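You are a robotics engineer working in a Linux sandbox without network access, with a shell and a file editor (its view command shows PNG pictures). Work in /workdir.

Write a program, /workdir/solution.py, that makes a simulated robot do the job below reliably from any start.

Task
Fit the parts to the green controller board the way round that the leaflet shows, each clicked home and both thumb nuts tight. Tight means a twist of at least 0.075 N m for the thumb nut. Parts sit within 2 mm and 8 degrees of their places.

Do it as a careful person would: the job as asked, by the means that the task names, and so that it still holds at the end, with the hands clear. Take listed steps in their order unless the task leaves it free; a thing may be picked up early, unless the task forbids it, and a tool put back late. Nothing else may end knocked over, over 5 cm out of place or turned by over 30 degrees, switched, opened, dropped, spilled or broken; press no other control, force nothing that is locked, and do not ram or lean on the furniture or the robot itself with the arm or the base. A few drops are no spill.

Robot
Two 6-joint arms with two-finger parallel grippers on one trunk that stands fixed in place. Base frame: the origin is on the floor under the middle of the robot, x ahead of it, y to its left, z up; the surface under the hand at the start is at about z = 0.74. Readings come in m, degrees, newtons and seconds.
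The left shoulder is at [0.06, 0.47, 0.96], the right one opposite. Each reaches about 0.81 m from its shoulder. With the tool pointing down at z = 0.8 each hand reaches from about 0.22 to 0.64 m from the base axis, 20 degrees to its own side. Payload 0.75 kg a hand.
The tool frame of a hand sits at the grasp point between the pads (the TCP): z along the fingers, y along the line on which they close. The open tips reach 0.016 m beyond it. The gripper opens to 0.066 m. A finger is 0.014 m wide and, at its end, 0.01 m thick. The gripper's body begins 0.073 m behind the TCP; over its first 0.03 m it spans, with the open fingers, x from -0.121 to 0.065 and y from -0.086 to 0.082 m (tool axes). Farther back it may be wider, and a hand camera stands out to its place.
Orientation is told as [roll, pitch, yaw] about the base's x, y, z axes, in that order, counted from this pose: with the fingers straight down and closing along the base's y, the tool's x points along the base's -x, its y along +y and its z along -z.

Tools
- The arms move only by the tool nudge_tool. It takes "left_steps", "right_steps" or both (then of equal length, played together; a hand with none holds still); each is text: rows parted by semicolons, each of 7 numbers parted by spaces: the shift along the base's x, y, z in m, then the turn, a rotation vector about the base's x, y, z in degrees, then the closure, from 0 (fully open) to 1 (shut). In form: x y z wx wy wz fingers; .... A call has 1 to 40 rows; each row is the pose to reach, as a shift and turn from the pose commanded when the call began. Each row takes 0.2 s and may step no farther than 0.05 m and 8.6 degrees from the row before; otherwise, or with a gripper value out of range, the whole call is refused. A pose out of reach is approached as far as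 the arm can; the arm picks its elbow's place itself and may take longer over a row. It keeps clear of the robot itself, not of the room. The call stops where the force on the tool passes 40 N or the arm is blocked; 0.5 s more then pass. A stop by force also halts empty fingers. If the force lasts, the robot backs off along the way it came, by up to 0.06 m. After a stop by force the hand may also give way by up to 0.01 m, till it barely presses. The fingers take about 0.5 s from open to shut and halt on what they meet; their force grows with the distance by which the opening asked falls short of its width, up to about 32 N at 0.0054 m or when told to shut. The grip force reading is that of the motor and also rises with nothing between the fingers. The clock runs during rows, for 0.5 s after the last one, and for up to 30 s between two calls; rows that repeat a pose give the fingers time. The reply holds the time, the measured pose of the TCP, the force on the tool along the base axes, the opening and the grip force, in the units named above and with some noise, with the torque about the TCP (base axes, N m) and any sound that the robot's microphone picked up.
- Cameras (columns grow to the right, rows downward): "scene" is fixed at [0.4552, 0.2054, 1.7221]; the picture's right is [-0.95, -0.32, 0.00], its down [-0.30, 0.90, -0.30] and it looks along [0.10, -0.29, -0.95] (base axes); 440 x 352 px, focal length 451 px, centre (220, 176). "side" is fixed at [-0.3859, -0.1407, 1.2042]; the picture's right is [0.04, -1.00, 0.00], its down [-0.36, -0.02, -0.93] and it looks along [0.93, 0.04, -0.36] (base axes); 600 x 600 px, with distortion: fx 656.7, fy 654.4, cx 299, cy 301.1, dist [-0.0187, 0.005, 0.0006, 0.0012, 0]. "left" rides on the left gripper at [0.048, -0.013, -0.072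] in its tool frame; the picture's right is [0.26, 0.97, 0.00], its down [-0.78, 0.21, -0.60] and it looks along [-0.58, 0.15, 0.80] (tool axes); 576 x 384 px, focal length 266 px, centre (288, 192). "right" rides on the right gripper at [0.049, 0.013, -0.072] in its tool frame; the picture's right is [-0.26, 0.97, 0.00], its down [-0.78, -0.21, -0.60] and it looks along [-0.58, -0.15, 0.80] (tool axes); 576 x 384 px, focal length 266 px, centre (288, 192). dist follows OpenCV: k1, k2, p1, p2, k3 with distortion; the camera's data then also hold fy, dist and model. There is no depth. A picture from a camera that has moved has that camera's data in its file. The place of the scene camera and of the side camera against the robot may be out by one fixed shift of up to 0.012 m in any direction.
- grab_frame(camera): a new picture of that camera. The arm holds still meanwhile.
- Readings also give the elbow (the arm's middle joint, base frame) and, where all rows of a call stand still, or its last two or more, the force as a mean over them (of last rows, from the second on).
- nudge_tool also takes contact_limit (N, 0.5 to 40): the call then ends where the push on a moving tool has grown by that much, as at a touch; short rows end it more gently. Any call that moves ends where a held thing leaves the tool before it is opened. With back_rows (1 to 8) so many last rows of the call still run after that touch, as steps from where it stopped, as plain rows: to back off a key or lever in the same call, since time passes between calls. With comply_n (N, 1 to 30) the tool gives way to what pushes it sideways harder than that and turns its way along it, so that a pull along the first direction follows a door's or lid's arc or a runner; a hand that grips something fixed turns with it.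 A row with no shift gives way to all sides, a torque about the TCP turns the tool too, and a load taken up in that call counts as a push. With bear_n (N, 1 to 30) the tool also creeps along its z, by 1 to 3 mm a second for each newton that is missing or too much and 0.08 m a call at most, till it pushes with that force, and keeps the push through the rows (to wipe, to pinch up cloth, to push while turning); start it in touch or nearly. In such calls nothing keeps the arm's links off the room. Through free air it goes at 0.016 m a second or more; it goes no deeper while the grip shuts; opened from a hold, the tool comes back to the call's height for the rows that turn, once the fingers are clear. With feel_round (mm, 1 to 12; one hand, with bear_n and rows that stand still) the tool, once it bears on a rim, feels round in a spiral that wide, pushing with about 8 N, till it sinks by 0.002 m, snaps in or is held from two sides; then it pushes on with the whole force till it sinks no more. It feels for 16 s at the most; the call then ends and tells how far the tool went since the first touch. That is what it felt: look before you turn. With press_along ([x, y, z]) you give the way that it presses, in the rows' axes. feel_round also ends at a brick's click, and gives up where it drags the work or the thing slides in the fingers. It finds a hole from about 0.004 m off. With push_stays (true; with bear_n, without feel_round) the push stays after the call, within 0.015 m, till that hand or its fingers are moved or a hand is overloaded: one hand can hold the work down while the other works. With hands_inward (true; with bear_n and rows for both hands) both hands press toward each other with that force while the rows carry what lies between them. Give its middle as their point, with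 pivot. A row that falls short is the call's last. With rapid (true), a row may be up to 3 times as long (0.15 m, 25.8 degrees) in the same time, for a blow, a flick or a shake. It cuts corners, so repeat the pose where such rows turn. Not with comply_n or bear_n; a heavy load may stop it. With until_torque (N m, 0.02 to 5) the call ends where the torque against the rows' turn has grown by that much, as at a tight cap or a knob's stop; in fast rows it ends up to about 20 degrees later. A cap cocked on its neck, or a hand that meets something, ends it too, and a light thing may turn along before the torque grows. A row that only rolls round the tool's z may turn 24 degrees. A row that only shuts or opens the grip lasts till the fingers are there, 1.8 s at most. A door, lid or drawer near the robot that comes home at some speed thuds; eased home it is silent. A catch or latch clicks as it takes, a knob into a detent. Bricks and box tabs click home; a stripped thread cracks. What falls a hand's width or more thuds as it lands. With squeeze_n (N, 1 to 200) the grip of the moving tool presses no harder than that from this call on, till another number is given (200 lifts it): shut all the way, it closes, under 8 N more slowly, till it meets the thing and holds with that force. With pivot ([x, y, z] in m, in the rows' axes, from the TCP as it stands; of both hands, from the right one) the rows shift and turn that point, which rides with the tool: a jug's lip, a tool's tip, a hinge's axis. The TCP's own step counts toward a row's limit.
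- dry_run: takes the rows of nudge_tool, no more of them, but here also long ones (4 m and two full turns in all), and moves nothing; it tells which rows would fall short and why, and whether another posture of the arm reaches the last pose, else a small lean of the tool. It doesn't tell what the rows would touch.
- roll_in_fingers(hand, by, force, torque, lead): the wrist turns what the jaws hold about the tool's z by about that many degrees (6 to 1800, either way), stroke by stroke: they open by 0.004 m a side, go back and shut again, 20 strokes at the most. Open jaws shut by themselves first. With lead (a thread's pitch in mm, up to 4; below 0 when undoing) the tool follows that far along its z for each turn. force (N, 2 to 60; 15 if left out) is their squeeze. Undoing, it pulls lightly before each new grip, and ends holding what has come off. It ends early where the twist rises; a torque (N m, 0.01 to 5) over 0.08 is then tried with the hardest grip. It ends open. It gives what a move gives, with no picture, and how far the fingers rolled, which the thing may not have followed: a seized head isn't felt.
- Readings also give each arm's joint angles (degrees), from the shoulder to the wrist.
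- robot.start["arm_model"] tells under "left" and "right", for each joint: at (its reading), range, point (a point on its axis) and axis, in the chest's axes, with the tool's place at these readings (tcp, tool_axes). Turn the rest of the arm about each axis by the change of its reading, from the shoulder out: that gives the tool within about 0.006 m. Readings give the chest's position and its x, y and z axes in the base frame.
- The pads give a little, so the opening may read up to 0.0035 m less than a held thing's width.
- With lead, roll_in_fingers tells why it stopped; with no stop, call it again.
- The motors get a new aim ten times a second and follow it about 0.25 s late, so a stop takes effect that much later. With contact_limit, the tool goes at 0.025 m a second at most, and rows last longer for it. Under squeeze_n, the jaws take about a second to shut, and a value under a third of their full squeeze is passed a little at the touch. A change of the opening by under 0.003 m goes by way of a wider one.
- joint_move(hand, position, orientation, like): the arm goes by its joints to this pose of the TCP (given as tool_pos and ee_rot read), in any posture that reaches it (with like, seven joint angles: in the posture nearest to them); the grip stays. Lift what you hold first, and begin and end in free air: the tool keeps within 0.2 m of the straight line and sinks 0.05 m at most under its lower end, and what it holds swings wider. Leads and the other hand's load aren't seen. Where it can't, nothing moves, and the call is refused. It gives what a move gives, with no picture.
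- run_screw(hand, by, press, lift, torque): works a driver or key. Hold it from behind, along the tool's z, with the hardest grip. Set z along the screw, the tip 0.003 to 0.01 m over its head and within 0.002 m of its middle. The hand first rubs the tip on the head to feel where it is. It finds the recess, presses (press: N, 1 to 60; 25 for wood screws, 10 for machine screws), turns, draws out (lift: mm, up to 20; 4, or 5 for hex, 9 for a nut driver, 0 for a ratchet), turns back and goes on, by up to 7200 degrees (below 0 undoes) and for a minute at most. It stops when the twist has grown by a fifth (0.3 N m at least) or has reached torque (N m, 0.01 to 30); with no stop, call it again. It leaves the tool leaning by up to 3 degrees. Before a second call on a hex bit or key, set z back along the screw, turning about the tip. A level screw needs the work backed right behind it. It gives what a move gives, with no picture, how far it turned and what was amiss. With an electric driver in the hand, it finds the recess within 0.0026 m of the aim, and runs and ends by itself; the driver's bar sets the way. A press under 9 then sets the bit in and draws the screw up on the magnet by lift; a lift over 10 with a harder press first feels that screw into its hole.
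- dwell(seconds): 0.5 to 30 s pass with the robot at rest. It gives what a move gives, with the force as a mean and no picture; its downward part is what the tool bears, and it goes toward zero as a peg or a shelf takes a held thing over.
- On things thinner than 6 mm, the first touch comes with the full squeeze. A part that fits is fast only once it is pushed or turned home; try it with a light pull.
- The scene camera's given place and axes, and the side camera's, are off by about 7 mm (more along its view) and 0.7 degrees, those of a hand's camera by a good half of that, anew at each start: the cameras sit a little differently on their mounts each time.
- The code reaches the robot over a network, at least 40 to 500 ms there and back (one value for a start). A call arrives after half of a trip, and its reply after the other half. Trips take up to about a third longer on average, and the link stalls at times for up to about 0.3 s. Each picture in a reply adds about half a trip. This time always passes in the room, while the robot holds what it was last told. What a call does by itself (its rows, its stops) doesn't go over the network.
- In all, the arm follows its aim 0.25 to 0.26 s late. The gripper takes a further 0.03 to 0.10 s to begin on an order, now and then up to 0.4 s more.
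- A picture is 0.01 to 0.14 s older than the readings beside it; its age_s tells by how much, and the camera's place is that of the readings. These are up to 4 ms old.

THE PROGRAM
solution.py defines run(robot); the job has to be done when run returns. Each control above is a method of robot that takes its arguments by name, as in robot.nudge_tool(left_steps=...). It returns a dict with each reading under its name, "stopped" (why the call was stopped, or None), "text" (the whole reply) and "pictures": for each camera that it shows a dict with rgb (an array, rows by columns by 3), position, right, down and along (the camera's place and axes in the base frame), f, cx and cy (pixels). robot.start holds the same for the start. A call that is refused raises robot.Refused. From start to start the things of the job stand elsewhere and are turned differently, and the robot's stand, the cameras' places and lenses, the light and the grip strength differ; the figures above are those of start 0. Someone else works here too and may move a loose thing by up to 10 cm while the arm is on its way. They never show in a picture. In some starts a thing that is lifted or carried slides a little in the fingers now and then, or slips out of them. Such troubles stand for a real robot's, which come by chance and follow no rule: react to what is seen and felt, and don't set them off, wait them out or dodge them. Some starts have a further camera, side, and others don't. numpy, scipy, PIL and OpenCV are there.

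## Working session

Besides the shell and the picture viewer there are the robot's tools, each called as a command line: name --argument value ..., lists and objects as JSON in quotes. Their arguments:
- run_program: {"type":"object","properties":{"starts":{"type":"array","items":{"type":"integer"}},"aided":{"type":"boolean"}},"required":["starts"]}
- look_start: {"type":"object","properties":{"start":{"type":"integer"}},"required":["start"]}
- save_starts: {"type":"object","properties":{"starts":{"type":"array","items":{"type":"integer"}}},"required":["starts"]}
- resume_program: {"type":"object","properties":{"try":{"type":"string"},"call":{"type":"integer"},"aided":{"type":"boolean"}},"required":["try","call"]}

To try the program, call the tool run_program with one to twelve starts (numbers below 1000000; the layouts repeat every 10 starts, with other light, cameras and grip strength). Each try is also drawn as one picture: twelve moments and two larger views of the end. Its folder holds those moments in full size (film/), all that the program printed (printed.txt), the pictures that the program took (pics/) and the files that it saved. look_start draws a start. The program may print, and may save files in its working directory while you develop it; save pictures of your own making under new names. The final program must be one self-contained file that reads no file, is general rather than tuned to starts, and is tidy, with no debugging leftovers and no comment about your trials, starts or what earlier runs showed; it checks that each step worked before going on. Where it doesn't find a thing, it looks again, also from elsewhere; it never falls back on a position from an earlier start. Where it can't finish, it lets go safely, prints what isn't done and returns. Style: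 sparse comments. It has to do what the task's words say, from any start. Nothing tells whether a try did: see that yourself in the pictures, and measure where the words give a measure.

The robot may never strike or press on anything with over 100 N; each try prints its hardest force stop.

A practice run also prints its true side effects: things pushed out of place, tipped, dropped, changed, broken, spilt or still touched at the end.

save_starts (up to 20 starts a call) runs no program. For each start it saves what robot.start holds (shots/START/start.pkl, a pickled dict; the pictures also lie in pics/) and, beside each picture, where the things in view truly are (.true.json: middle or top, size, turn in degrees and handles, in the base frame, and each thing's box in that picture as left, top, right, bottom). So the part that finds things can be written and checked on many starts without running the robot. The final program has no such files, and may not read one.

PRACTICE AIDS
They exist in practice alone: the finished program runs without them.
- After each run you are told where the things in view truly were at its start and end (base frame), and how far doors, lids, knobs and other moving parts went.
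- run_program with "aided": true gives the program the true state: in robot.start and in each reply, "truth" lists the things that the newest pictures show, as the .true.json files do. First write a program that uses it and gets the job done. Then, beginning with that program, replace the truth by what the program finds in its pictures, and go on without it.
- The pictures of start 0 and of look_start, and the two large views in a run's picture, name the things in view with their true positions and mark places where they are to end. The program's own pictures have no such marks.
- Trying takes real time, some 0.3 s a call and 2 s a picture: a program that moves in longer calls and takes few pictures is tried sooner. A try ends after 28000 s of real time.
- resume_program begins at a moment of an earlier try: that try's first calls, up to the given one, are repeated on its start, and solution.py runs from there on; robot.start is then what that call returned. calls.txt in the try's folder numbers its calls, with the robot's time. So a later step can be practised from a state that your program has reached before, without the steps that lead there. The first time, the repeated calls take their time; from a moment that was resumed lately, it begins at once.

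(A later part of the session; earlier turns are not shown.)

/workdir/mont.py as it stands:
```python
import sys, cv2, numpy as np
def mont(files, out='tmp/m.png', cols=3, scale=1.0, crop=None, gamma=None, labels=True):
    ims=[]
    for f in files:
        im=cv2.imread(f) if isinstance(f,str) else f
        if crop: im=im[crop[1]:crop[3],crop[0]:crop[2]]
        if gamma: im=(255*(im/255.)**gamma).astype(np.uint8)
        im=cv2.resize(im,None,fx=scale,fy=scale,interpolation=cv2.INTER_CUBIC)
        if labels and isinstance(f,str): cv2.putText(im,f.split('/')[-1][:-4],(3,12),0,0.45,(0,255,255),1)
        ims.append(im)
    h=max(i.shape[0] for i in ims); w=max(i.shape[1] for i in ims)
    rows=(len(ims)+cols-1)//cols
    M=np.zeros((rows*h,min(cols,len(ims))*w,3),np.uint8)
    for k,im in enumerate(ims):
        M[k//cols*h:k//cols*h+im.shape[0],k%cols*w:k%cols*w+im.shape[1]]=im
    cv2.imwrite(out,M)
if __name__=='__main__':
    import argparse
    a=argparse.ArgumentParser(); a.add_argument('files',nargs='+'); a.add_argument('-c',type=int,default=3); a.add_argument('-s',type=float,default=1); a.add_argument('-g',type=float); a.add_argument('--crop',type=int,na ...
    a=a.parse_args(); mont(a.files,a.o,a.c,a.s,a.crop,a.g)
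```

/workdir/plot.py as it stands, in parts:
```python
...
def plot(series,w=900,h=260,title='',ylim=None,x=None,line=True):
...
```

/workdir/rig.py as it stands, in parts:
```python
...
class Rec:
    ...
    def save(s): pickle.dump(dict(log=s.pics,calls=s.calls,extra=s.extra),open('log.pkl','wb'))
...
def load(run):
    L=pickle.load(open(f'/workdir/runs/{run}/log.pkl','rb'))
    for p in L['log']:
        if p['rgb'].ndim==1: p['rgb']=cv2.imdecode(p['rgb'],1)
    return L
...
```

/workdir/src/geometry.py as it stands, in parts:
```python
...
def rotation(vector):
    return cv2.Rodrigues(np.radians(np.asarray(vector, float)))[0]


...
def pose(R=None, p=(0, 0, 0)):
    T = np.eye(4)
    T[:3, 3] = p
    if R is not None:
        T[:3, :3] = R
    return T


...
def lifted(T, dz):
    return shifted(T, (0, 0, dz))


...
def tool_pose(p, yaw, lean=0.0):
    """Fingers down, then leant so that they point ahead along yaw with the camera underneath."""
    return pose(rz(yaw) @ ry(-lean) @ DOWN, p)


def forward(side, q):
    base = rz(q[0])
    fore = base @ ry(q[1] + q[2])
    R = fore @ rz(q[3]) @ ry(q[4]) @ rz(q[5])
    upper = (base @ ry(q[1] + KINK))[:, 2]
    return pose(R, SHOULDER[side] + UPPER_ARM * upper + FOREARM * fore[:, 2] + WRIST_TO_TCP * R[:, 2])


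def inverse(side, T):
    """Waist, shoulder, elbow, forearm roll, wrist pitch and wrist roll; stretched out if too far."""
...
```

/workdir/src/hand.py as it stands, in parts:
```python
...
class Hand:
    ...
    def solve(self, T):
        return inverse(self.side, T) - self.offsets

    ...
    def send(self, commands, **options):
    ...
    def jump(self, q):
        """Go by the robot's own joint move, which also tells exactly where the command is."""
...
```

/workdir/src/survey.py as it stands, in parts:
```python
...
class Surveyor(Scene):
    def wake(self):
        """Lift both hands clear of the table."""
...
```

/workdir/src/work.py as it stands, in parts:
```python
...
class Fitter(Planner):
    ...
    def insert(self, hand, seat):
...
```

run_program --starts '[20,21,24,27]' --aided true

```text
start 20: the program ran to its end; ended at 1162 s after 788 calls; force stops 0; side effects: none; picture: runs/014_start20/film.png
truly, at the start (base frame, m): driver module middle [0.571, -0.091, 0.751], turned 170.0 degrees; driver module middle [0.4, -0.215, 0.751], turned 17.0 degrees; driver module middle [0.532, 0.009, 0.751], turned 62.0 degrees; plug-in relay middle [0.337, -0.103, 0.755], turned 34.0 degrees; plug-in relay middle [0.285, -0.196, 0.755], turned -133.0 degrees; processor module middle [0.626, 0.021, 0.747], turned 58.0 degrees; radio module middle [0.453, -0.097, 0.751], turned -53.0 degrees; wide terminal block middle [0.386, -0.139, 0.751], turned -17.0 degrees; narrow terminal block middle [0.412, -0.175, 0.751], turned -173.0 degrees; cartridge fuse middle [0.582, -0.01, 0.751], turned -142.0 degrees; display module middle [0.348, -0.352, 0.748], turned 67.0 degrees; thumb nut middle [0.561, 0.048, 0.746], turned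 69.0 degrees; thumb nut middle [0.396, -0.019, 0.746], turned 129.0 degrees; push-on knob middle [0.405, -0.068, 0.748], turned -83.0 degrees; controller leaflet middle [0.743, -0.322, 0.873], turned -151.0 degrees
truly, at the end (base frame, m): driver module middle [0.549, -0.257, 0.776], turned -135.0 degrees; driver module middle [0.605, -0.202, 0.778], turned -133.0 degrees; driver module middle [0.577, -0.229, 0.777], turned -135.0 degrees; plug-in relay middle [0.516, -0.289, 0.78], turned -135.0 degrees; plug-in relay middle [0.487, -0.321, 0.786], turned -136.0 degrees; processor module middle [0.566, -0.177, 0.774], turned -135.0 degrees; radio module middle [0.526, -0.217, 0.777], turned -135.0 degrees; wide terminal block middle [0.536, -0.134, 0.774], turned -135.0 degrees; narrow terminal block middle [0.502, -0.168, 0.774], turned -136.0 degrees; cartridge fuse middle [0.466, -0.206, 0.773], turned -135.0 degrees; display module middle [0.467, -0.269, 0.773], turned -135.0 degrees; thumb nut middle [0.561, 0.048, 0.746], turned 69.0 degrees; thumb nut middle [0.443, 0.054, 0.746], turned 128.0 degrees; push-on knob middle [0.424, -0.248, 0.778], turned -119.0 degrees; controller leaflet middle [0.743, -0.322, 0.873], turned -151.0 degrees
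truly, parts that move: brown mailer left inner wall turns from 90 (shut) to 0 (open) degrees: -0 at the start, -0 to -0 on the way, -0 at the end; brown mailer left lid wing turns from 90 (shut) to 0 (open) degrees: 0 at the start, 0 to 0 on the way, 0 at the end
cpu 167.096886046

start 21: the program ran to its end; ended at 912 s after 718 calls; force stops 0; side effects: none; picture: runs/014_start21/film.png
truly, at the start (base frame, m): driver module middle [0.568, 0.033, 0.751], turned -101.0 degrees; driver module middle [0.508, -0.048, 0.751], turned 128.0 degrees; driver module middle [0.486, 0.014, 0.751], turned -145.0 degrees; plug-in relay middle [0.445, -0.165, 0.755], turned 0.0 degrees; plug-in relay middle [0.34, -0.239, 0.755], turned -167.0 degrees; processor module middle [0.408, -0.358, 0.747], turned 107.0 degrees; radio module middle [0.629, -0.066, 0.751], turned -112.0 degrees; wide terminal block middle [0.543, 0.124, 0.751], turned -150.0 degrees; narrow terminal block middle [0.304, -0.37, 0.751], turned -176.0 degrees; cartridge fuse middle [0.291, -0.137, 0.751], turned -82.0 degrees; display module middle [0.395, -0.091, 0.748], turned 142.0 degrees; thumb nut middle [0.466, -0.124, 0.746], turned -97.0 degrees; thumb nut middle [0.534, 0.074, 0.746], turned -177.0 degrees; push-on knob middle [0.324, -0.194, 0.748], turned -116.0 degrees; controller leaflet middle [0.597, -0.4, 0.873], turned -133.0 degrees
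truly, at the end (base frame, m): driver module middle [0.578, -0.229, 0.778], turned -135.0 degrees; driver module middle [0.606, -0.2, 0.776], turned -135.0 degrees; driver module middle [0.55, -0.257, 0.778], turned -135.0 degrees; plug-in relay middle [0.529, -0.279, 0.78], turned -134.0 degrees; plug-in relay middle [0.484, -0.322, 0.78], turned -135.0 degrees; processor module middle [0.568, -0.174, 0.775], turned -135.0 degrees; radio module middle [0.526, -0.217, 0.777], turned -135.0 degrees; wide terminal block middle [0.536, -0.134, 0.774], turned -135.0 degrees; narrow terminal block middle [0.502, -0.168, 0.774], turned -136.0 degrees; cartridge fuse middle [0.466, -0.205, 0.773], turned -135.0 degrees; display module middle [0.468, -0.269, 0.773], turned -135.0 degrees; thumb nut middle [0.466, -0.124, 0.746], turned -97.0 degrees; thumb nut middle [0.534, 0.074, 0.746], turned -177.0 degrees; push-on knob middle [0.424, -0.248, 0.778], turned -131.0 degrees; controller leaflet middle [0.597, -0.4, 0.873], turned -133.0 degrees
truly, parts that move: brown mailer left inner wall turns from 90 (shut) to 0 (open) degrees: -0 at the start, -0 to -0 on the way, -0 at the end
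cpu 143.795925506

start 24: the program ran to its end; ended at 859 s after 606 calls; force stops 0; side effects: none; picture: runs/014_start24/film.png
truly, at the start (base frame, m): driver module middle [0.318, 0.096, 0.751], turned -118.0 degrees; driver module middle [0.33, 0.391, 0.751], turned -133.0 degrees; driver module middle [0.319, 0.344, 0.751], turned -28.0 degrees; plug-in relay middle [0.53, -0.057, 0.755], turned 58.0 degrees; plug-in relay middle [0.298, 0.139, 0.755], turned -89.0 degrees; processor module middle [0.509, 0.485, 0.747], turned 77.0 degrees; radio module middle [0.388, 0.323, 0.751], turned -112.0 degrees; wide terminal block middle [0.421, 0.377, 0.751], turned 121.0 degrees; narrow terminal block middle [0.424, 0.449, 0.751], turned 81.0 degrees; cartridge fuse middle [0.406, 0.274, 0.751], turned -26.0 degrees; display module middle [0.382, 0.022, 0.748], turned -146.0 degrees; thumb nut middle [0.368, 0.156, 0.746], turned 97.0 degrees; thumb nut middle [0.361, 0.277, 0.746], turned 177.0 degrees; push-on knob middle [0.395, 0.113, 0.748], turned -9.0 degrees; brown mailer left inner wall middle [0.385, -0.264, 0.741], turned to -0.0 degrees (shut 90.0, open 0.0); brown mailer left wall top middle [0.385, -0.293, 0.741], turned to -0.0 degrees (shut 90.0, open 0.0)
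truly, at the end (base frame, m): driver module middle [0.57, 0.286, 0.777], turned -90.0 degrees; driver module middle [0.57, 0.247, 0.777], turned -90.0 degrees; driver module middle [0.57, 0.206, 0.775], turned -90.0 degrees; plug-in relay middle [0.57, 0.115, 0.78], turned -90.0 degrees; plug-in relay middle [0.57, 0.161, 0.78], turned -90.0 degrees; processor module middle [0.525, 0.276, 0.771], turned -90.0 degrees; radio module middle [0.525, 0.219, 0.777], turned -90.0 degrees; wide terminal block middle [0.473, 0.285, 0.774], turned -90.0 degrees; narrow terminal block middle [0.473, 0.236, 0.774], turned -90.0 degrees; cartridge fuse middle [0.475, 0.185, 0.774], turned -90.0 degrees; display module middle [0.521, 0.141, 0.772], turned -89.0 degrees; thumb nut middle [0.368, 0.156, 0.746], turned 97.0 degrees; thumb nut middle [0.361, 0.277, 0.746], turned 177.0 degrees; push-on knob middle [0.475, 0.125, 0.778], turned -19.0 degrees; controller leaflet middle [0.758, 0.301, 0.873], turned -73.0 degrees; brown mailer left front ear middle [0.314, -0.333, 0.741], turned to -0.0 degrees (shut 90.0, open 0.0)
truly, parts that move: brown mailer left inner wall turns from 90 (shut) to 0 (open) degrees: -0 at the start, -0 to -0 on the way, -0 at the end; brown mailer left wall top turns from 90 (shut) to 0 (open) degrees: -0 at the start, -0 to -0 on the way, -0 at the end; brown mailer left front ear turns from 90 (shut) to 0 (open) degrees: -0 at the start, -0 to -0 on the way, -0 at the end; brown mailer front wall turns from 90 (shut) to 0 (open) degrees: 0 at the start, 0 to 0 on the way, 0 at the end; brown mailer left outer wall turns from 90 (shut) to 0 (open) degrees: -0 at the start, -0 to -0 on the way, -0 at the end
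cpu 126.081038113

start 27: the program ran to its end; ended at 711 s after 567 calls; force stops 0; side effects: none; picture: runs/014_start27/film.png
truly, at the start (base frame, m): driver module middle [0.335, 0.351, 0.751], turned -75.0 degrees; driver module middle [0.308, 0.491, 0.751], turned 144.0 degrees; driver module middle [0.306, 0.228, 0.751], turned -169.0 degrees; plug-in relay middle [0.367, 0.165, 0.755], turned -47.0 degrees; plug-in relay middle [0.379, 0.231, 0.755], turned -110.0 degrees; processor module middle [0.441, 0.433, 0.747], turned -24.0 degrees; radio module middle [0.347, 0.286, 0.751], turned -98.0 degrees; wide terminal block middle [0.422, 0.071, 0.751], turned 99.0 degrees; narrow terminal block middle [0.307, 0.186, 0.751], turned 85.0 degrees; cartridge fuse middle [0.363, 0.024, 0.751], turned -94.0 degrees; display module middle [0.53, 0.474, 0.748], turned -57.0 degrees; thumb nut middle [0.372, 0.34, 0.746], turned -3.0 degrees; thumb nut middle [0.467, -0.061, 0.746], turned -40.0 degrees; push-on knob middle [0.308, 0.115, 0.748], turned -8.0 degrees; brown mailer left inner wall middle [0.385, -0.263, 0.741], turned to -0.0 degrees (shut 90.0, open 0.0); brown mailer left wall top middle [0.385, -0.292, 0.741], turned to -0.0 degrees (shut 90.0, open 0.0)
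truly, at the end (base frame, m): driver module middle [0.57, 0.286, 0.775], turned -90.0 degrees; driver module middle [0.57, 0.247, 0.778], turned -91.0 degrees; driver module middle [0.57, 0.207, 0.775], turned -90.0 degrees; plug-in relay middle [0.57, 0.115, 0.78], turned -90.0 degrees; plug-in relay middle [0.57, 0.161, 0.78], turned -90.0 degrees; processor module middle [0.525, 0.275, 0.773], turned -90.0 degrees; radio module middle [0.525, 0.219, 0.776], turned -90.0 degrees; wide terminal block middle [0.473, 0.285, 0.774], turned -90.0 degrees; narrow terminal block middle [0.473, 0.237, 0.774], turned -91.0 degrees; cartridge fuse middle [0.475, 0.185, 0.773], turned -91.0 degrees; display module middle [0.521, 0.141, 0.773], turned -89.0 degrees; thumb nut middle [0.372, 0.34, 0.746], turned -3.0 degrees; thumb nut middle [0.467, -0.061, 0.746], turned -40.0 degrees; push-on knob middle [0.308, 0.115, 0.748], turned -8.0 degrees; brown mailer left front ear middle [0.314, -0.333, 0.741], turned to -0.0 degrees (shut 90.0, open 0.0); brown mailer front wall middle [0.313, -0.427, 0.741], turned to 0.0 degrees (shut 90.0, open 0.0)
truly, parts that move: brown mailer left inner wall turns from 90 (shut) to 0 (open) degrees: -0 at the start, -0 to -0 on the way, -0 at the end; brown mailer left wall top turns from 90 (shut) to 0 (open) degrees: -0 at the start, -0 to -0 on the way, -0 at the end; brown mailer left front ear turns from 90 (shut) to 0 (open) degrees: -0 at the start, -0 to -0 on the way, -0 at the end; brown mailer front wall turns from 90 (shut) to 0 (open) degrees: 0 at the start, 0 to 0 on the way, 0 at the end; brown mailer left outer wall turns from 90 (shut) to 0 (open) degrees: -0 at the start, -0 to -0 on the way, -0 at the end
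cpu 103.703852128
```

```bash
cd /workdir; cut -c1-130 runs/014_start20/notes.txt | head -150
```

```text
33 right [-0.0 -0.1 0.1 -0.0 0.9 -1.3] [1.8 1.0 1.3 0.0 -0.0 0.2] [508.9 -226.7 762.5] -135
46 nut:284 nut:301 pro:553 nar:214 rel:454 wid:320 rad:346 dri:152 rel:527 fus:383 dri:138 dis:593 dri:78 kno:54
46 STEP 0 driver
49 inspect driver 75 0.43 [-0.3 -0.1 1.5]
49 plan driver right False 8.05 12 [395.8 -215.1 751.0]
52   sight 125 0.60 [0.2 0.8 -0.6]
62   down [-0.4 -0.2 -0.9]
63   sight 129 0.60 [0.3 0.1 -0.2]
64   width -0.70 [-0.1 -0.2 -0.5 0.0 -0.1 0.0]
65   hand 95 0.66 -0.20 free 101 [3.3 -6.5] 1.24
67   hand 86 0.62 -0.30 free 82 [3.5 -7.9] -3.10
74   set down [-0.4 0.1 0.6]
79 inspect driver 102 0.61 [-1.3 1.7 -0.4]
79 plan driver right True 0.87 12 [318.8 -248.5 751.0]
82   sight 68 0.65 [-0.2 -0.3 0.2]
88   down [0.1 -0.0 0.4]
89   sight 51 0.59 [-0.6 0.1 -0.9]
90   width -0.60 [-0.5 -0.1 0.3 0.0 -0.1 -0.0]
91   hand 30 0.48 -0.50 free 38 [0.6 -2.2] 2.43
93   hand 27 0.52 -0.50 free 40 [0.8 -2.6] 3.82
96   board None [0.0 0.0 0.0 0.0 0.0 -0.0]
96   hand 29 0.53 -0.20 free 34 [0.7 -1.7] 1.61
104   over [-1.2 -0.1 -1.1]
106     0 [-3.8 -0.9 7.7 -0.2 1.4 -0.2] 5.20 False
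107     0 [-3.4 -1.3 5.6 -0.3 1.3 -0.3] 4.40 False
108     0 [-3.9 -1.2 5.1 -0.2 1.4 -0.3] 5.30 False
109     6 [-4.2 -0.9 4.6 -0.2 1.5 -0.3] 9.30 False
110     12 [-4.4 -0.8 4.4 -0.3 1.4 -0.3] 14 False
111     18 [-4.7 -0.8 4.1 -0.3 1.5 -0.3] 20 False
112     24 [-4.2 0.0 2.9 -0.2 1.6 -0.3] 22 False
117 STEP 1 driver
121 inspect driver 111 0.54 [1.2 -1.1 -1.1]
121 plan driver right False 8.10 30 [530.3 10.5 751.0]
124   sight 91 0.45 [0.2 0.5 -0.5]
134   down [1.9 0.5 2.8]
134 SETBACK the fingers did not get round the driver
137 inspect driver 111 0.56 [-0.8 0.3 0.4]
137 plan driver right False 8.09 30 [529.3 10.0 751.0]
140   sight 84 0.43 [0.9 0.0 -0.2]
150   down [0.4 1.6 2.5]
150 SETBACK the fingers did not get round the driver
153 inspect driver 111 0.57 [-0.2 -0.2 0.0]
153 plan driver right False 8.09 30 [529.5 10.0 751.0]
156   sight 84 0.45 [0.8 0.2 0.0]
163   down [0.5 0.1 0.2]
164   sight 53 0.44 [1.0 -0.2 0.1]
165   width -0.60 [-1.0 0.1 0.3 -0.2 -0.3 -0.0]
166   hand 50 0.42 -1.50 free 58 [-0.9 -1.9] -5.22
168   hand 41 0.47 -1.50 free 49 [-0.6 -1.7] 0.43
174   set down [0.4 -0.0 0.4]
179 inspect driver 51 0.40 [1.3 0.6 -0.9]
179 plan driver right True 0.71 0.00 [436.2 -28.8 751.0]
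182   sight 80 0.61 [-1.8 0.1 0.3]
192   down [-1.6 -0.9 -3.8]
192 SETBACK the fingers did not get round the driver
195 inspect driver 71 0.57 [-0.3 -0.1 -0.6]
195 plan driver right True 0.70 0.00 [436.6 -30.3 751.0]
198   sight 73 0.58 [-0.2 0.2 0.4]
208   down [0.1 -1.6 -2.8]
208 SETBACK the fingers did not get round the driver
211 inspect driver 77 0.58 [0.1 -0.1 -0.4]
211 plan driver right True 0.70 0.00 [436.6 -30.1 751.0]
214   sight 81 0.62 [0.1 0.4 0.5]
224   down [0.9 0.4 1.7]
225   sight 32 0.48 [-0.4 0.1 1.2]
226   width -0.80 [-1.1 0.1 -0.7 0.2 -0.4 -0.0]
227   hand 17 0.36 -2.10 free 26 [0.0 -3.9] 2.40
229   hand 36 0.54 -0.60 free 38 [0.1 -1.1] -1.10
232   board 23 [-0.5 -0.1 -0.1 -0.2 0.2 0.0]
232   hand 27 0.49 -0.70 free 33 [-0.2 -0.8] -3.00
240   over [0.6 1.4 -2.2]
242     0 [0.1 0.3 6.5 -0.4 0.8 -0.4] 3.90 False
243     0 [0.3 0.6 5.9 -0.4 0.7 -0.4] 4.90 False
244     0 [-0.1 0.2 4.6 -0.5 0.7 -0.4] 6.40 False
245     6 [-0.4 0.5 3.5 -0.5 0.7 -0.4] 10 False
246     12 [0.3 0.4 1.2 -0.5 0.5 -0.4] 13 False
247     18 [0.2 0.5 1.1 -0.5 0.5 -0.4] 17 False
248     24 [0.1 0.6 1.0 -0.4 0.5 -0.4] 21 False
253 STEP 2 driver
257 inspect driver 77 0.46 [-0.6 -1.2 -0.5]
257 plan driver right True 4.87 18 [567.5 -90.0 751.0]
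260   sight 112 0.53 [0.0 -0.2 0.1]
268   down [0.2 0.2 0.6]
269   sight 102 0.50 [-0.0 -1.0 -0.4]
270   width -0.80 [-0.7 -0.7 0.5 0.3 -0.2 -0.1]
271   hand 79 0.51 -0.90 free 79 [-2.6 3.6] 4.06
273   hand 48 0.54 -0.90 free 44 [-2.3 3.0] 3.82
276   board 49 [-0.3 -0.2 0.4 -0.0 -0.1 -0.1]
276   hand 97 0.49 -0.40 free 105 [-1.6 2.9] 7.20
284   over [0.5 0.6 -0.0]
286     0 [0.7 -0.1 5.3 0.0 -0.0 0.1] 2.70 False
287     0 [-0.4 -0.1 4.3 0.1 0.1 0.0] 4.60 False
288     0 [-1.3 -0.1 3.8 0.2 0.3 -0.0] 6.60 False
289     6 [-1.7 -0.1 3.2 0.2 0.4 0.0] 10 False
290     12 [-1.0 -0.3 0.4 0.3 0.4 -0.2] 10 False
291     18 [0.1 -0.1 -1.7 0.4 0.2 -0.1] 13 True
296 STEP 3 relay
300 inspect relay 478 0.71 [-0.4 0.0 -0.7]
300 plan relay right True 0.49 6.00 [332.7 -102.6 755.5]
303   sight 592 0.74 [-0.3 -0.5 -0.2]
310   down [0.1 -0.2 0.8]
311   sight 665 0.77 [0.1 -0.3 -0.4]
312   width -1.20 [-0.6 -0.4 0.4 0.0 0.0 -0.0]
313   hand 492 0.76 -0.60 free 504 [0.3 -1.5] 4.19
315   hand 444 0.75 -0.40 free 443 [-0.1 -0.5] -0.27
318   board 36 [-0.3 -0.2 0.2 -0.1 -0.0 0.1]
318   hand 526 0.82 -0.70 free 545 [0.2 -1.1] 2.12
325   over [-0.1 -0.2 -0.7]
327     0 [-0.8 0.3 7.3 0.1 0.9 -0.2] 3.90 False
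328     0 [-0.1 0.5 5.3 0.1 0.9 -0.1] 4.90 False
329     0 [-0.1 0.9 4.0 0.2 0.9 -0.1] 6.70 False
330     6 [-0.3 0.8 2.4 0.1 0.7 -0.0] 9.40 False
331     12 [-0.2 0.8 1.9 0.2 0.7 -0.3] 12 False
332     18 [-0.0 0.2 -1.2 0.1 0.6 -0.2] 13 True
337 STEP 4 relay
341 inspect relay 559 0.75 [-0.5 -0.3 2.4]
341 plan relay right True 1.80 6.00 [280.8 -195.9 755.5]
344   sight 674 0.82 [0.3 -0.3 -0.1]
354   down [0.7 0.6 -0.3]
355   sight 746 0.86 [0.1 0.1 -0.8]
356   width -1.30 [0.2 -0.8 -0.4 0.2 0.0 -0.0]
357   hand 594 0.81 0.30 free 601 [1.4 -1.1] 3.18
359   hand 546 0.79 -0.10 free 548 [0.4 -1.0] 0.61
362   board 45 [-0.1 -0.2 0.4 -0.1 0.0 0.0]
362   hand 602 0.82 0.20 free 616 [1.4 -2.1] 1.02
369   over [0.1 -0.4 0.3]
371     0 [-2.9 0.6 6.7 0.0 1.1 -0.2] 3.70 False
372     0 [-2.7 1.1 4.4 0.1 1.2 -0.2] 5.20 False
373     0 [-3.3 1.3 4.1 0.1 1.3 -0.2] 9.90 False
374     6 [-3.2 1.5 3.9 0.2 1.3 -0.3] 14 False
375     12 [-3.3 1.6 3.9 0.3 1.2 -0.4] 16 False
376     18 [-3.2 1.4 3.8 0.3 1.2 -0.5] 21 False
377     24 [-3.0 1.4 3.7 0.3 1.2 -0.5] 22 False
382 STEP 5 processor
386 helper 83
388 helper 75
391 helper 72
393 helper 43
393 waists [-0.1 0.0] [0.0 0.1 0.0]
398 inspect processor 740 0.77 [0.4 0.1 0.0]
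398 plan processor left False 21 48 [624.4 20.0 747.0]
404   sight 498 0.64 [-0.9 1.1 -0.5]
414   down [-0.2 0.2 0.1]
415   sight 341 0.70 [0.0 -1.2 -0.3]
416   width -1.40 [-1.8 -0.5 -0.6 0.2 0.2 -0.1]
417   hand 241 0.58 -1.60 free 237 [-2.1 1.2] -0.58
419   hand 189 0.57 -2.00 free 198 [-2.2 0.8] 0.80
425   set down [-0.2 0.7 -0.1]
433 inspect processor 691 0.73 [1.7 -3.3 0.0]
433 plan processor right False 7.72 24 [491.0 17.0 747.0]
```

View /workdir/runs/014_start20/film.png

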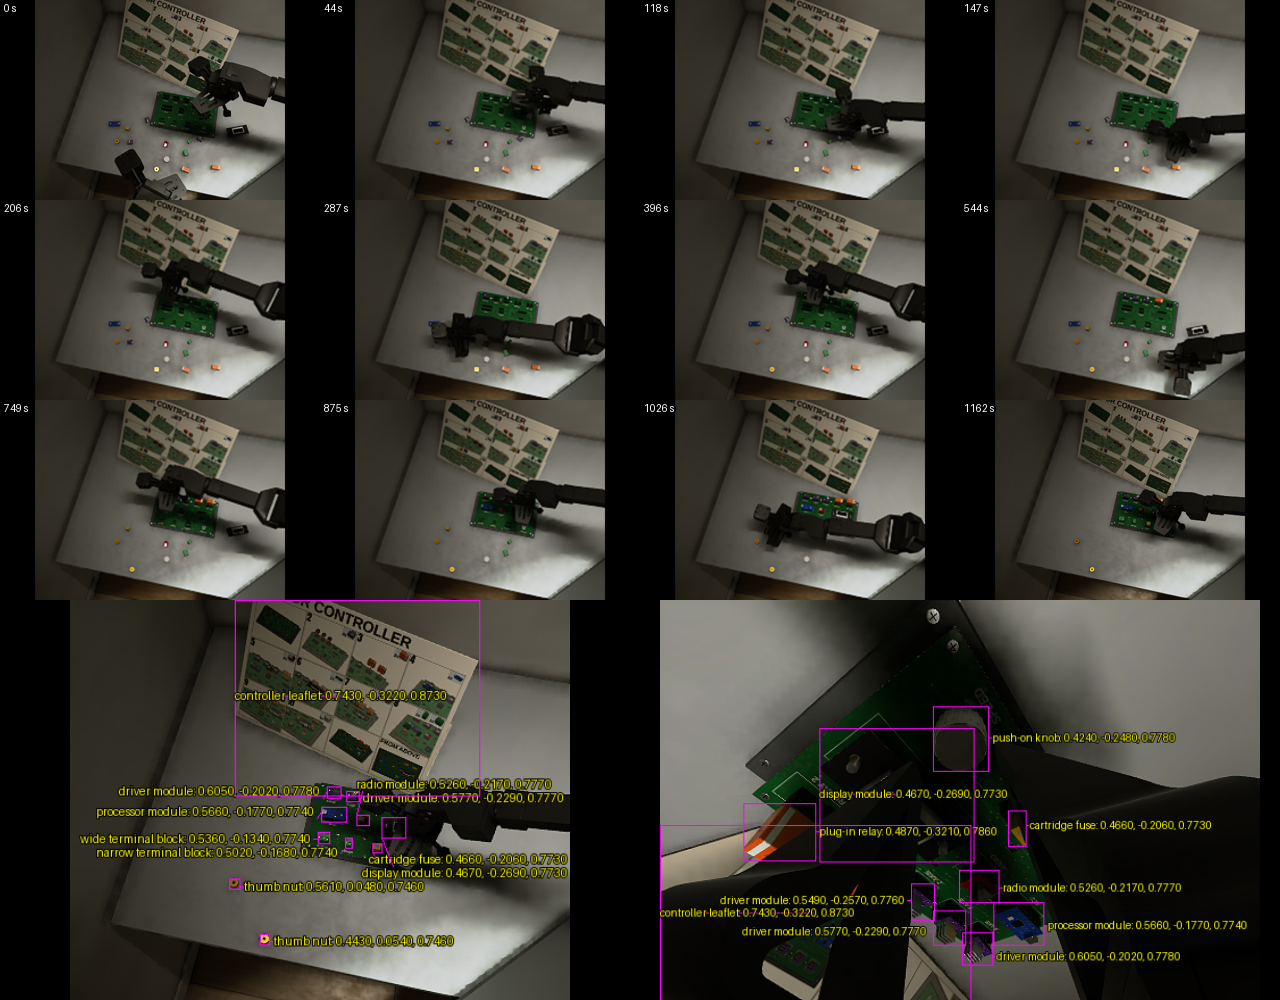

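```bash
cd /workdir; cat > tmp/jt.py <<'EOF'
import sys; sys.path.insert(0,'/workdir')
from vis import *
def rows_of(c):
    side='left' if 'left_steps' in c['args'] else 'right'
    R=np.array([r.split() for r in c['args'][side+'_steps'].split(';')],float); B=c['before'][side]
    return side,[pose(rotation(r[3:6])@B[:3,:3],B[:3,3]+r[:3]*1000) for r in R]
def meas(c,side):
    r=c['reply']; return pose(Rotation.from_euler('xyz',r[side+'_ee_rot'],degrees=True).as_matrix()@DOWN,np.array(r[side+'_tool_pos'])*1000)
if __name__=='__main__':
  L=pickle.load(open(f'/workdir/runs/{sys.argv[1]}/log.pkl','rb')); a=list(map(int,sys.argv[2:]))
  for lo,hi in zip(a[::2],a[1::2]):
    q0=None
    for c in L['calls']:
        if lo<=c['n']<=hi and c['name']=='nudge_tool':
            side,T=rows_of(c); M=meas(c,side); qc=inverse(side,T[-1]); qm=inverse(side,M)
            if q0 is None: q0=qm; print('q0',q0.round(1), c['reply'][side+'_joint angles'])
            print(c['n'],len(T),'cmd',' '.join('%5.2f'%v for v in qc-q0),'| meas',' '.join('%5.2f'%v for v in qm-q0),'| lag',' '.join('%5.2f'%v for v in (qm-qc)[[1,2,4]]),'| z %.1f'%M[2,3])
EOF
python tmp/jt.py 014_start20 95 109 123 134 181 192 361 373
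```

```text
q0 [ 25.   54.7  51.4   4.9  61.7 -20.2] [25.0, 54.7, 0.0, 51.5, 4.8, 61.7, -20.2]
95 5 cmd -0.00 -0.88  1.08  0.07 -1.14 -0.25 | meas  0.00  0.00  0.00  0.00  0.00  0.00 | lag  0.88 -1.08  1.14 | z 806.4
97 2 cmd -0.00 -0.51  1.25  0.09 -1.68 -0.30 | meas  0.02  0.05  0.85 -0.03 -1.03 -0.04 | lag  0.56 -0.41  0.65 | z 801.7
98 2 cmd -0.00 -0.29  1.39  0.34 -2.24 -0.35 | meas -0.01  0.06  1.54  0.02 -2.04 -0.14 | lag  0.35  0.15  0.20 | z 798.4
99 2 cmd -0.00 -0.14  1.47  0.64 -2.65 -0.38 | meas -0.01  0.49  1.36  0.45 -1.94 -0.18 | lag  0.64 -0.11  0.71 | z 794.9
100 2 cmd -0.00 -0.14  1.51  0.62 -3.03 -0.39 | meas -0.03  0.41  2.07  0.41 -3.23 -0.23 | lag  0.55  0.56 -0.20 | z 792.7
101 2 cmd -0.00 -3.00  1.51  0.72 -2.60 -0.39 | meas -0.07 -0.09  1.88  0.53 -2.60 -0.27 | lag  2.92  0.37 -0.00 | z 798.6
102 2 cmd -0.00 -0.13  1.51  0.82 -3.16 -0.39 | meas -0.06 -0.12  3.01  0.63 -3.79 -0.41 | lag  0.00  1.50 -0.62 | z 793.4
103 2 cmd -0.00 -0.13  1.51  0.87 -3.43 -0.39 | meas -0.07 -0.08  2.90  0.67 -3.81 -0.44 | lag  0.05  1.38 -0.39 | z 793.6
104 2 cmd -0.00 -3.04  1.51  0.92 -3.58 -0.39 | meas -0.13 -0.05  2.28  0.82 -3.60 -0.53 | lag  2.99  0.77 -0.02 | z 796.7
106 2 cmd -0.00 -0.16  1.60  0.94 -3.89 -0.43 | meas  0.11  0.11  2.21  0.76 -4.13 -0.47 | lag  0.27  0.61 -0.24 | z 795.9
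107 2 cmd -0.00  0.06  1.67  0.96 -4.19 -0.46 | meas  0.12  0.27  2.29  0.81 -4.25 -0.41 | lag  0.21  0.62 -0.06 | z 793.8
108 2 cmd -0.00  0.26  1.73  0.97 -4.45 -0.49 | meas  0.14  0.33  2.29  0.74 -4.45 -0.36 | lag  0.06  0.56  0.00 | z 793.3
109 2 cmd -0.00  0.88  2.07  0.88 -4.35 -0.49 | meas  0.11  0.39  2.29  0.79 -4.59 -0.42 | lag -0.49  0.22 -0.24 | z 792.8
q0 [ 42.6  60.2  47.6  14.1  44.2 -26.2] [42.6, 60.2, 0.0, 47.5, 14.0, 44.2, -26.2]
123 13 cmd -0.07 -3.35 -0.05 -0.04 -0.18  0.18 | meas  0.00  0.00  0.00  0.00  0.00  0.00 | lag  3.35  0.05  0.18 | z 794.0
125 3 cmd -0.07 -3.35 -0.05 -0.04 -0.18  0.18 | meas  0.01 -0.10  0.10 -0.14 -0.05  0.11 | lag  3.25  0.15  0.13 | z 794.5
126 3 cmd  0.31  0.40  0.35 -0.49 -1.82  1.05 | meas  0.12  1.30  0.50 -0.53 -1.63  0.72 | lag  0.90  0.14  0.18 | z 777.8
127 2 cmd  0.31  0.88 -0.46  0.52 -2.95  0.41 | meas  0.10  1.64 -0.10  0.25 -2.22  0.41 | lag  0.76  0.36  0.73 | z 779.1
128 2 cmd  0.31  1.65 -0.55  0.68 -3.46  0.21 | meas  0.15  2.35 -0.42  0.39 -3.04  0.19 | lag  0.70  0.13  0.42 | z 774.2
129 2 cmd  0.31  2.17 -0.62  0.27 -3.01  0.10 | meas  0.26  2.47  0.01  0.20 -3.57  0.09 | lag  0.30  0.63 -0.56 | z 770.7
130 2 cmd  0.31  2.61 -0.68  0.01 -3.45  0.02 | meas  0.33  2.72  0.17 -0.07 -3.86  0.04 | lag  0.11  0.84 -0.41 | z 767.1
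131 2 cmd  0.31  2.73 -0.68 -0.27 -3.45  0.02 | meas  0.37  3.21  0.18 -0.70 -3.81  0.29 | lag  0.48  0.86 -0.36 | z 760.9
132 2 cmd  0.31 -0.18 -0.68  0.09 -3.52  0.02 | meas  0.39  2.56  0.36 -0.17 -3.81  0.32 | lag  2.73  1.04 -0.29 | z 767.6
133 2 cmd  0.31  2.65 -0.68 -0.56 -3.73  0.02 | meas  0.41  3.16 -0.17 -0.69 -3.62  0.04 | lag  0.52  0.51  0.11 | z 763.4
134 2 cmd  0.31  2.65 -0.68 -0.74 -3.31  0.02 | meas  0.42  3.17 -0.09 -0.68 -3.25  0.03 | lag  0.52  0.58  0.05 | z 762.3
q0 [ 49.2  58.3  45.8  -0.1  75.2 131.1] [49.2, 58.3, 0.0, 45.7, -0.1, 75.2, 131.0]
181 26 cmd  0.18 -2.95 -0.29 -0.02 -0.02  0.65 | meas  0.00  0.00  0.00  0.00  0.00  0.00 | lag  2.95  0.29  0.02 | z 794.1
183 3 cmd  0.18 -2.95 -0.29 -0.02 -0.02  0.65 | meas  0.02 -0.05  0.02 -0.00  0.03  0.02 | lag  2.90  0.31  0.05 | z 794.5
184 2 cmd -0.15  0.53  0.62 -0.02 -1.76 -0.15 | meas -0.01  0.81  0.62 -0.00 -1.43  0.09 | lag  0.28  0.00  0.33 | z 782.8
185 2 cmd -0.15  1.36  0.82  0.33 -3.03 -0.15 | meas  0.03  1.27  1.70 -0.05 -3.32  0.15 | lag -0.09  0.88 -0.30 | z 772.8
186 2 cmd -0.15  1.86  0.89  0.33 -3.86 -0.15 | meas -0.02  2.20  1.64 -0.02 -3.56  0.09 | lag  0.34  0.76  0.31 | z 763.7
187 2 cmd -0.15  1.91  0.91  0.41 -4.64 -0.15 | meas -0.01  2.31  1.57  0.12 -4.51  0.07 | lag  0.40  0.66  0.14 | z 763.0
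188 2 cmd -0.15  2.07  0.92  0.07 -4.81 -0.15 | meas  0.00  2.34  1.70  0.11 -4.53  0.08 | lag  0.27  0.78  0.27 | z 762.0
189 2 cmd -0.15  2.10  0.92  0.01 -4.97 -0.15 | meas -0.03  2.76  1.06  0.12 -4.45  0.05 | lag  0.66  0.14  0.52 | z 761.0
190 2 cmd -0.15  2.10  0.92  0.01 -4.39 -0.15 | meas -0.03  2.82  1.03  0.17 -4.12  0.03 | lag  0.72  0.11  0.27 | z 760.5
191 2 cmd -0.15  2.10  0.92 -0.03 -4.37 -0.15 | meas -0.04  2.84  0.99  0.17 -4.10  0.02 | lag  0.74  0.07  0.27 | z 760.5
192 2 cmd -0.15 -0.77  0.92 -0.05 -4.35 -0.15 | meas -0.05  2.11  1.48  0.00 -4.65 -0.04 | lag  2.88  0.56 -0.30 | z 765.5
q0 [  17.1   31.1   93.5    6.3   57.3 -119.7] [17.2, 31.1, 0.0, 93.4, 6.2, 57.3, -119.7]
361 4 cmd -0.05 -0.16 -0.25  0.20  0.19 -0.23 | meas  0.00  0.00  0.00  0.00  0.00  0.00 | lag  0.16  0.25 -0.19 | z 816.9
363 2 cmd -0.07  0.32 -0.16  0.34 -0.32 -0.40 | meas  0.02  0.43  0.21 -0.01 -0.56  0.07 | lag  0.11  0.37 -0.24 | z 812.6
364 2 cmd -0.07  0.66 -0.03  0.62 -1.06 -0.48 | meas -0.02  0.89  0.24  0.67 -1.17 -0.59 | lag  0.23  0.27 -0.11 | z 809.0
365 2 cmd -0.07  0.87  0.04  0.20 -1.44 -0.52 | meas -0.06  1.06  0.37  0.36 -1.38 -0.59 | lag  0.19  0.33  0.05 | z 807.0
366 2 cmd -0.06  1.03  0.08  0.69 -1.82 -0.55 | meas -0.02  1.27  0.51  0.60 -2.23 -0.52 | lag  0.23  0.43 -0.41 | z 804.8
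367 2 cmd -0.07  1.03  0.08  0.35 -1.30 -0.55 | meas -0.06  1.35  0.42  0.68 -1.93 -0.70 | lag  0.31  0.34 -0.64 | z 804.6
368 2 cmd -0.06 -1.22  0.08  0.31 -1.24 -0.55 | meas -0.07  1.32  0.43  0.41 -1.33 -0.66 | lag  2.53  0.34 -0.09 | z 804.8
369 2 cmd -0.07 -1.30  0.08  0.79 -1.98 -0.55 | meas -0.06  1.30  0.34  0.78 -1.77 -0.65 | lag  2.60  0.26  0.21 | z 805.3
371 2 cmd -0.06  1.11  0.17  0.83 -2.39 -0.61 | meas -0.08  1.48  0.36  0.95 -2.57 -0.89 | lag  0.37  0.19 -0.18 | z 803.8
372 2 cmd -0.07  1.44  0.25  0.86 -2.80 -0.67 | meas -0.13  1.68  0.54  0.94 -3.07 -0.97 | lag  0.23  0.28 -0.27 | z 801.5
373 2 cmd -0.06  1.73  0.32  0.89 -3.15 -0.72 | meas -0.15  1.74  0.48  1.01 -3.17 -1.03 | lag  0.01  0.16 -0.02 | z 801.2
```

```bash
cd /workdir; cp solution.py tmp/sol_full.py; cat > solution.py <<'EOF'
import sys; sys.path.insert(0,'/workdir')
from rig import *
from survey import *
def main(R):
    S=Surveyor(R); R.hands={h.side:h for h in S.hands}; S.wake(); A=S.hands[1]
    def go(q,rows=1,hold=1,jm=False):
        if jm: A.jump(q); R.calls[-1]['q']=q.copy(); return
        a=inverse(A.side,A.command); A.send([forward(A.side,x) for x in np.linspace(a,q,rows+1)[1:]]+[forward(A.side,q)]*hold); R.calls[-1]['q']=q.copy()
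    for label,r,lean in (('far',555,0),('mid',430,0)):
        T=tool_pose(SHOULDER['right']*(1,1,0)+rz(50)@(r,0,880),50,lean)
        for mode,kw in (('n',{}),('long',dict(rows=4,hold=3)),('jm',dict(jm=True))):
            R.tag='set'; A.jump(A.solve(lifted(T,60))); q=A.solve(T); A.jump(q)
            R.tag=f'{label} {mode} still'
            for k in range(5): go(q,**kw)
            R.tag=f'{label} {mode} pitch'
            for k in range(20): q=q+np.array([0,0,0,0,0.15*(1 if k<10 else -1),0]); go(q,**kw)
            R.tag=f'{label} {mode} shoulder'
            for k in range(12): q=q+np.array([0,0.12,0,0,0,0]); go(q,**kw)
            R.tag=f'{label} {mode} down'; U=forward(A.side,q)
            for k in range(16): go(inverse(A.side,lifted(U,-1.5*(k+1))),**kw)
def run(robot):
    R=Rec(robot)
    try: main(R)
    finally: R.save()
EOF
cat > tmp/e1.py <<'EOF'
import sys; sys.path.insert(0,'/workdir'); sys.path.insert(0,'/workdir/tmp')
from jt import *
from plot import plot
L=pickle.load(open(f'/workdir/runs/{sys.argv[1]}/log.pkl','rb')); ims=[]
groups={}
for c in L['calls']:
    if 'q' in c and c['tag']!='set': groups.setdefault(' '.join(c['tag'].split()[:2]),[]).append(c)
for g,C in groups.items():
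    qm=np.array([inverse('right',meas(c,'right')) for c in C]); qc=np.array([c['q'] for c in C]); t=np.diff([c['reply']['clock'] for c in C]).mean()
    e=np.array([rz(-50)@(meas(c,'right')-forward('right',c['q']))[:3,3] for c in C])
    ims+=[plot((qm-qc).T[:5],w=780,h=170,title=g+' lag: waist blue, shoulder green, elbow red, roll teal, pitch purple; %.1fs'%t),plot(e.T,w=780,h=170,title='radial blue, tang green, z red')]
mont(ims,cols=2)
EOF
```

```text
(no output)
```

run_program --starts '[20]'

```text
start 20: the program ran to its end; ended at 468 s after 334 calls; force stops 0; side effects: none; picture: runs/015_start20/film.png
truly, at the start (base frame, m): driver module middle [0.571, -0.091, 0.751], turned 170.0 degrees; driver module middle [0.4, -0.215, 0.751], turned 17.0 degrees; driver module middle [0.532, 0.009, 0.751], turned 62.0 degrees; plug-in relay middle [0.337, -0.103, 0.755], turned 34.0 degrees; plug-in relay middle [0.285, -0.196, 0.755], turned -133.0 degrees; processor module middle [0.626, 0.021, 0.747], turned 58.0 degrees; radio module middle [0.453, -0.097, 0.751], turned -53.0 degrees; wide terminal block middle [0.386, -0.139, 0.751], turned -17.0 degrees; narrow terminal block middle [0.412, -0.175, 0.751], turned -173.0 degrees; cartridge fuse middle [0.582, -0.01, 0.751], turned -142.0 degrees; display module middle [0.348, -0.352, 0.748], turned 67.0 degrees; thumb nut middle [0.561, 0.048, 0.746], turned 69.0 degrees; thumb nut middle [0.396, -0.019, 0.746], turned 129.0 degrees; push-on knob middle [0.405, -0.068, 0.748], turned -83.0 degrees; controller leaflet middle [0.743, -0.322, 0.873], turned -151.0 degrees
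truly, at the end (base frame, m): driver module middle [0.571, -0.091, 0.751], turned 170.0 degrees; driver module middle [0.4, -0.215, 0.751], turned 17.0 degrees; driver module middle [0.532, 0.009, 0.751], turned 62.0 degrees; plug-in relay middle [0.337, -0.103, 0.755], turned 34.0 degrees; plug-in relay middle [0.285, -0.196, 0.755], turned -133.0 degrees; processor module middle [0.626, 0.021, 0.747], turned 58.0 degrees; radio module middle [0.453, -0.097, 0.751], turned -53.0 degrees; wide terminal block middle [0.386, -0.139, 0.751], turned -17.0 degrees; narrow terminal block middle [0.412, -0.175, 0.751], turned -173.0 degrees; cartridge fuse middle [0.582, -0.01, 0.751], turned -142.0 degrees; display module middle [0.348, -0.352, 0.748], turned 67.0 degrees; thumb nut middle [0.561, 0.048, 0.746], turned 69.0 degrees; thumb nut middle [0.396, -0.019, 0.746], turned 129.0 degrees; push-on knob middle [0.405, -0.068, 0.748], turned -83.0 degrees; controller leaflet middle [0.743, -0.322, 0.873], turned -151.0 degrees
```

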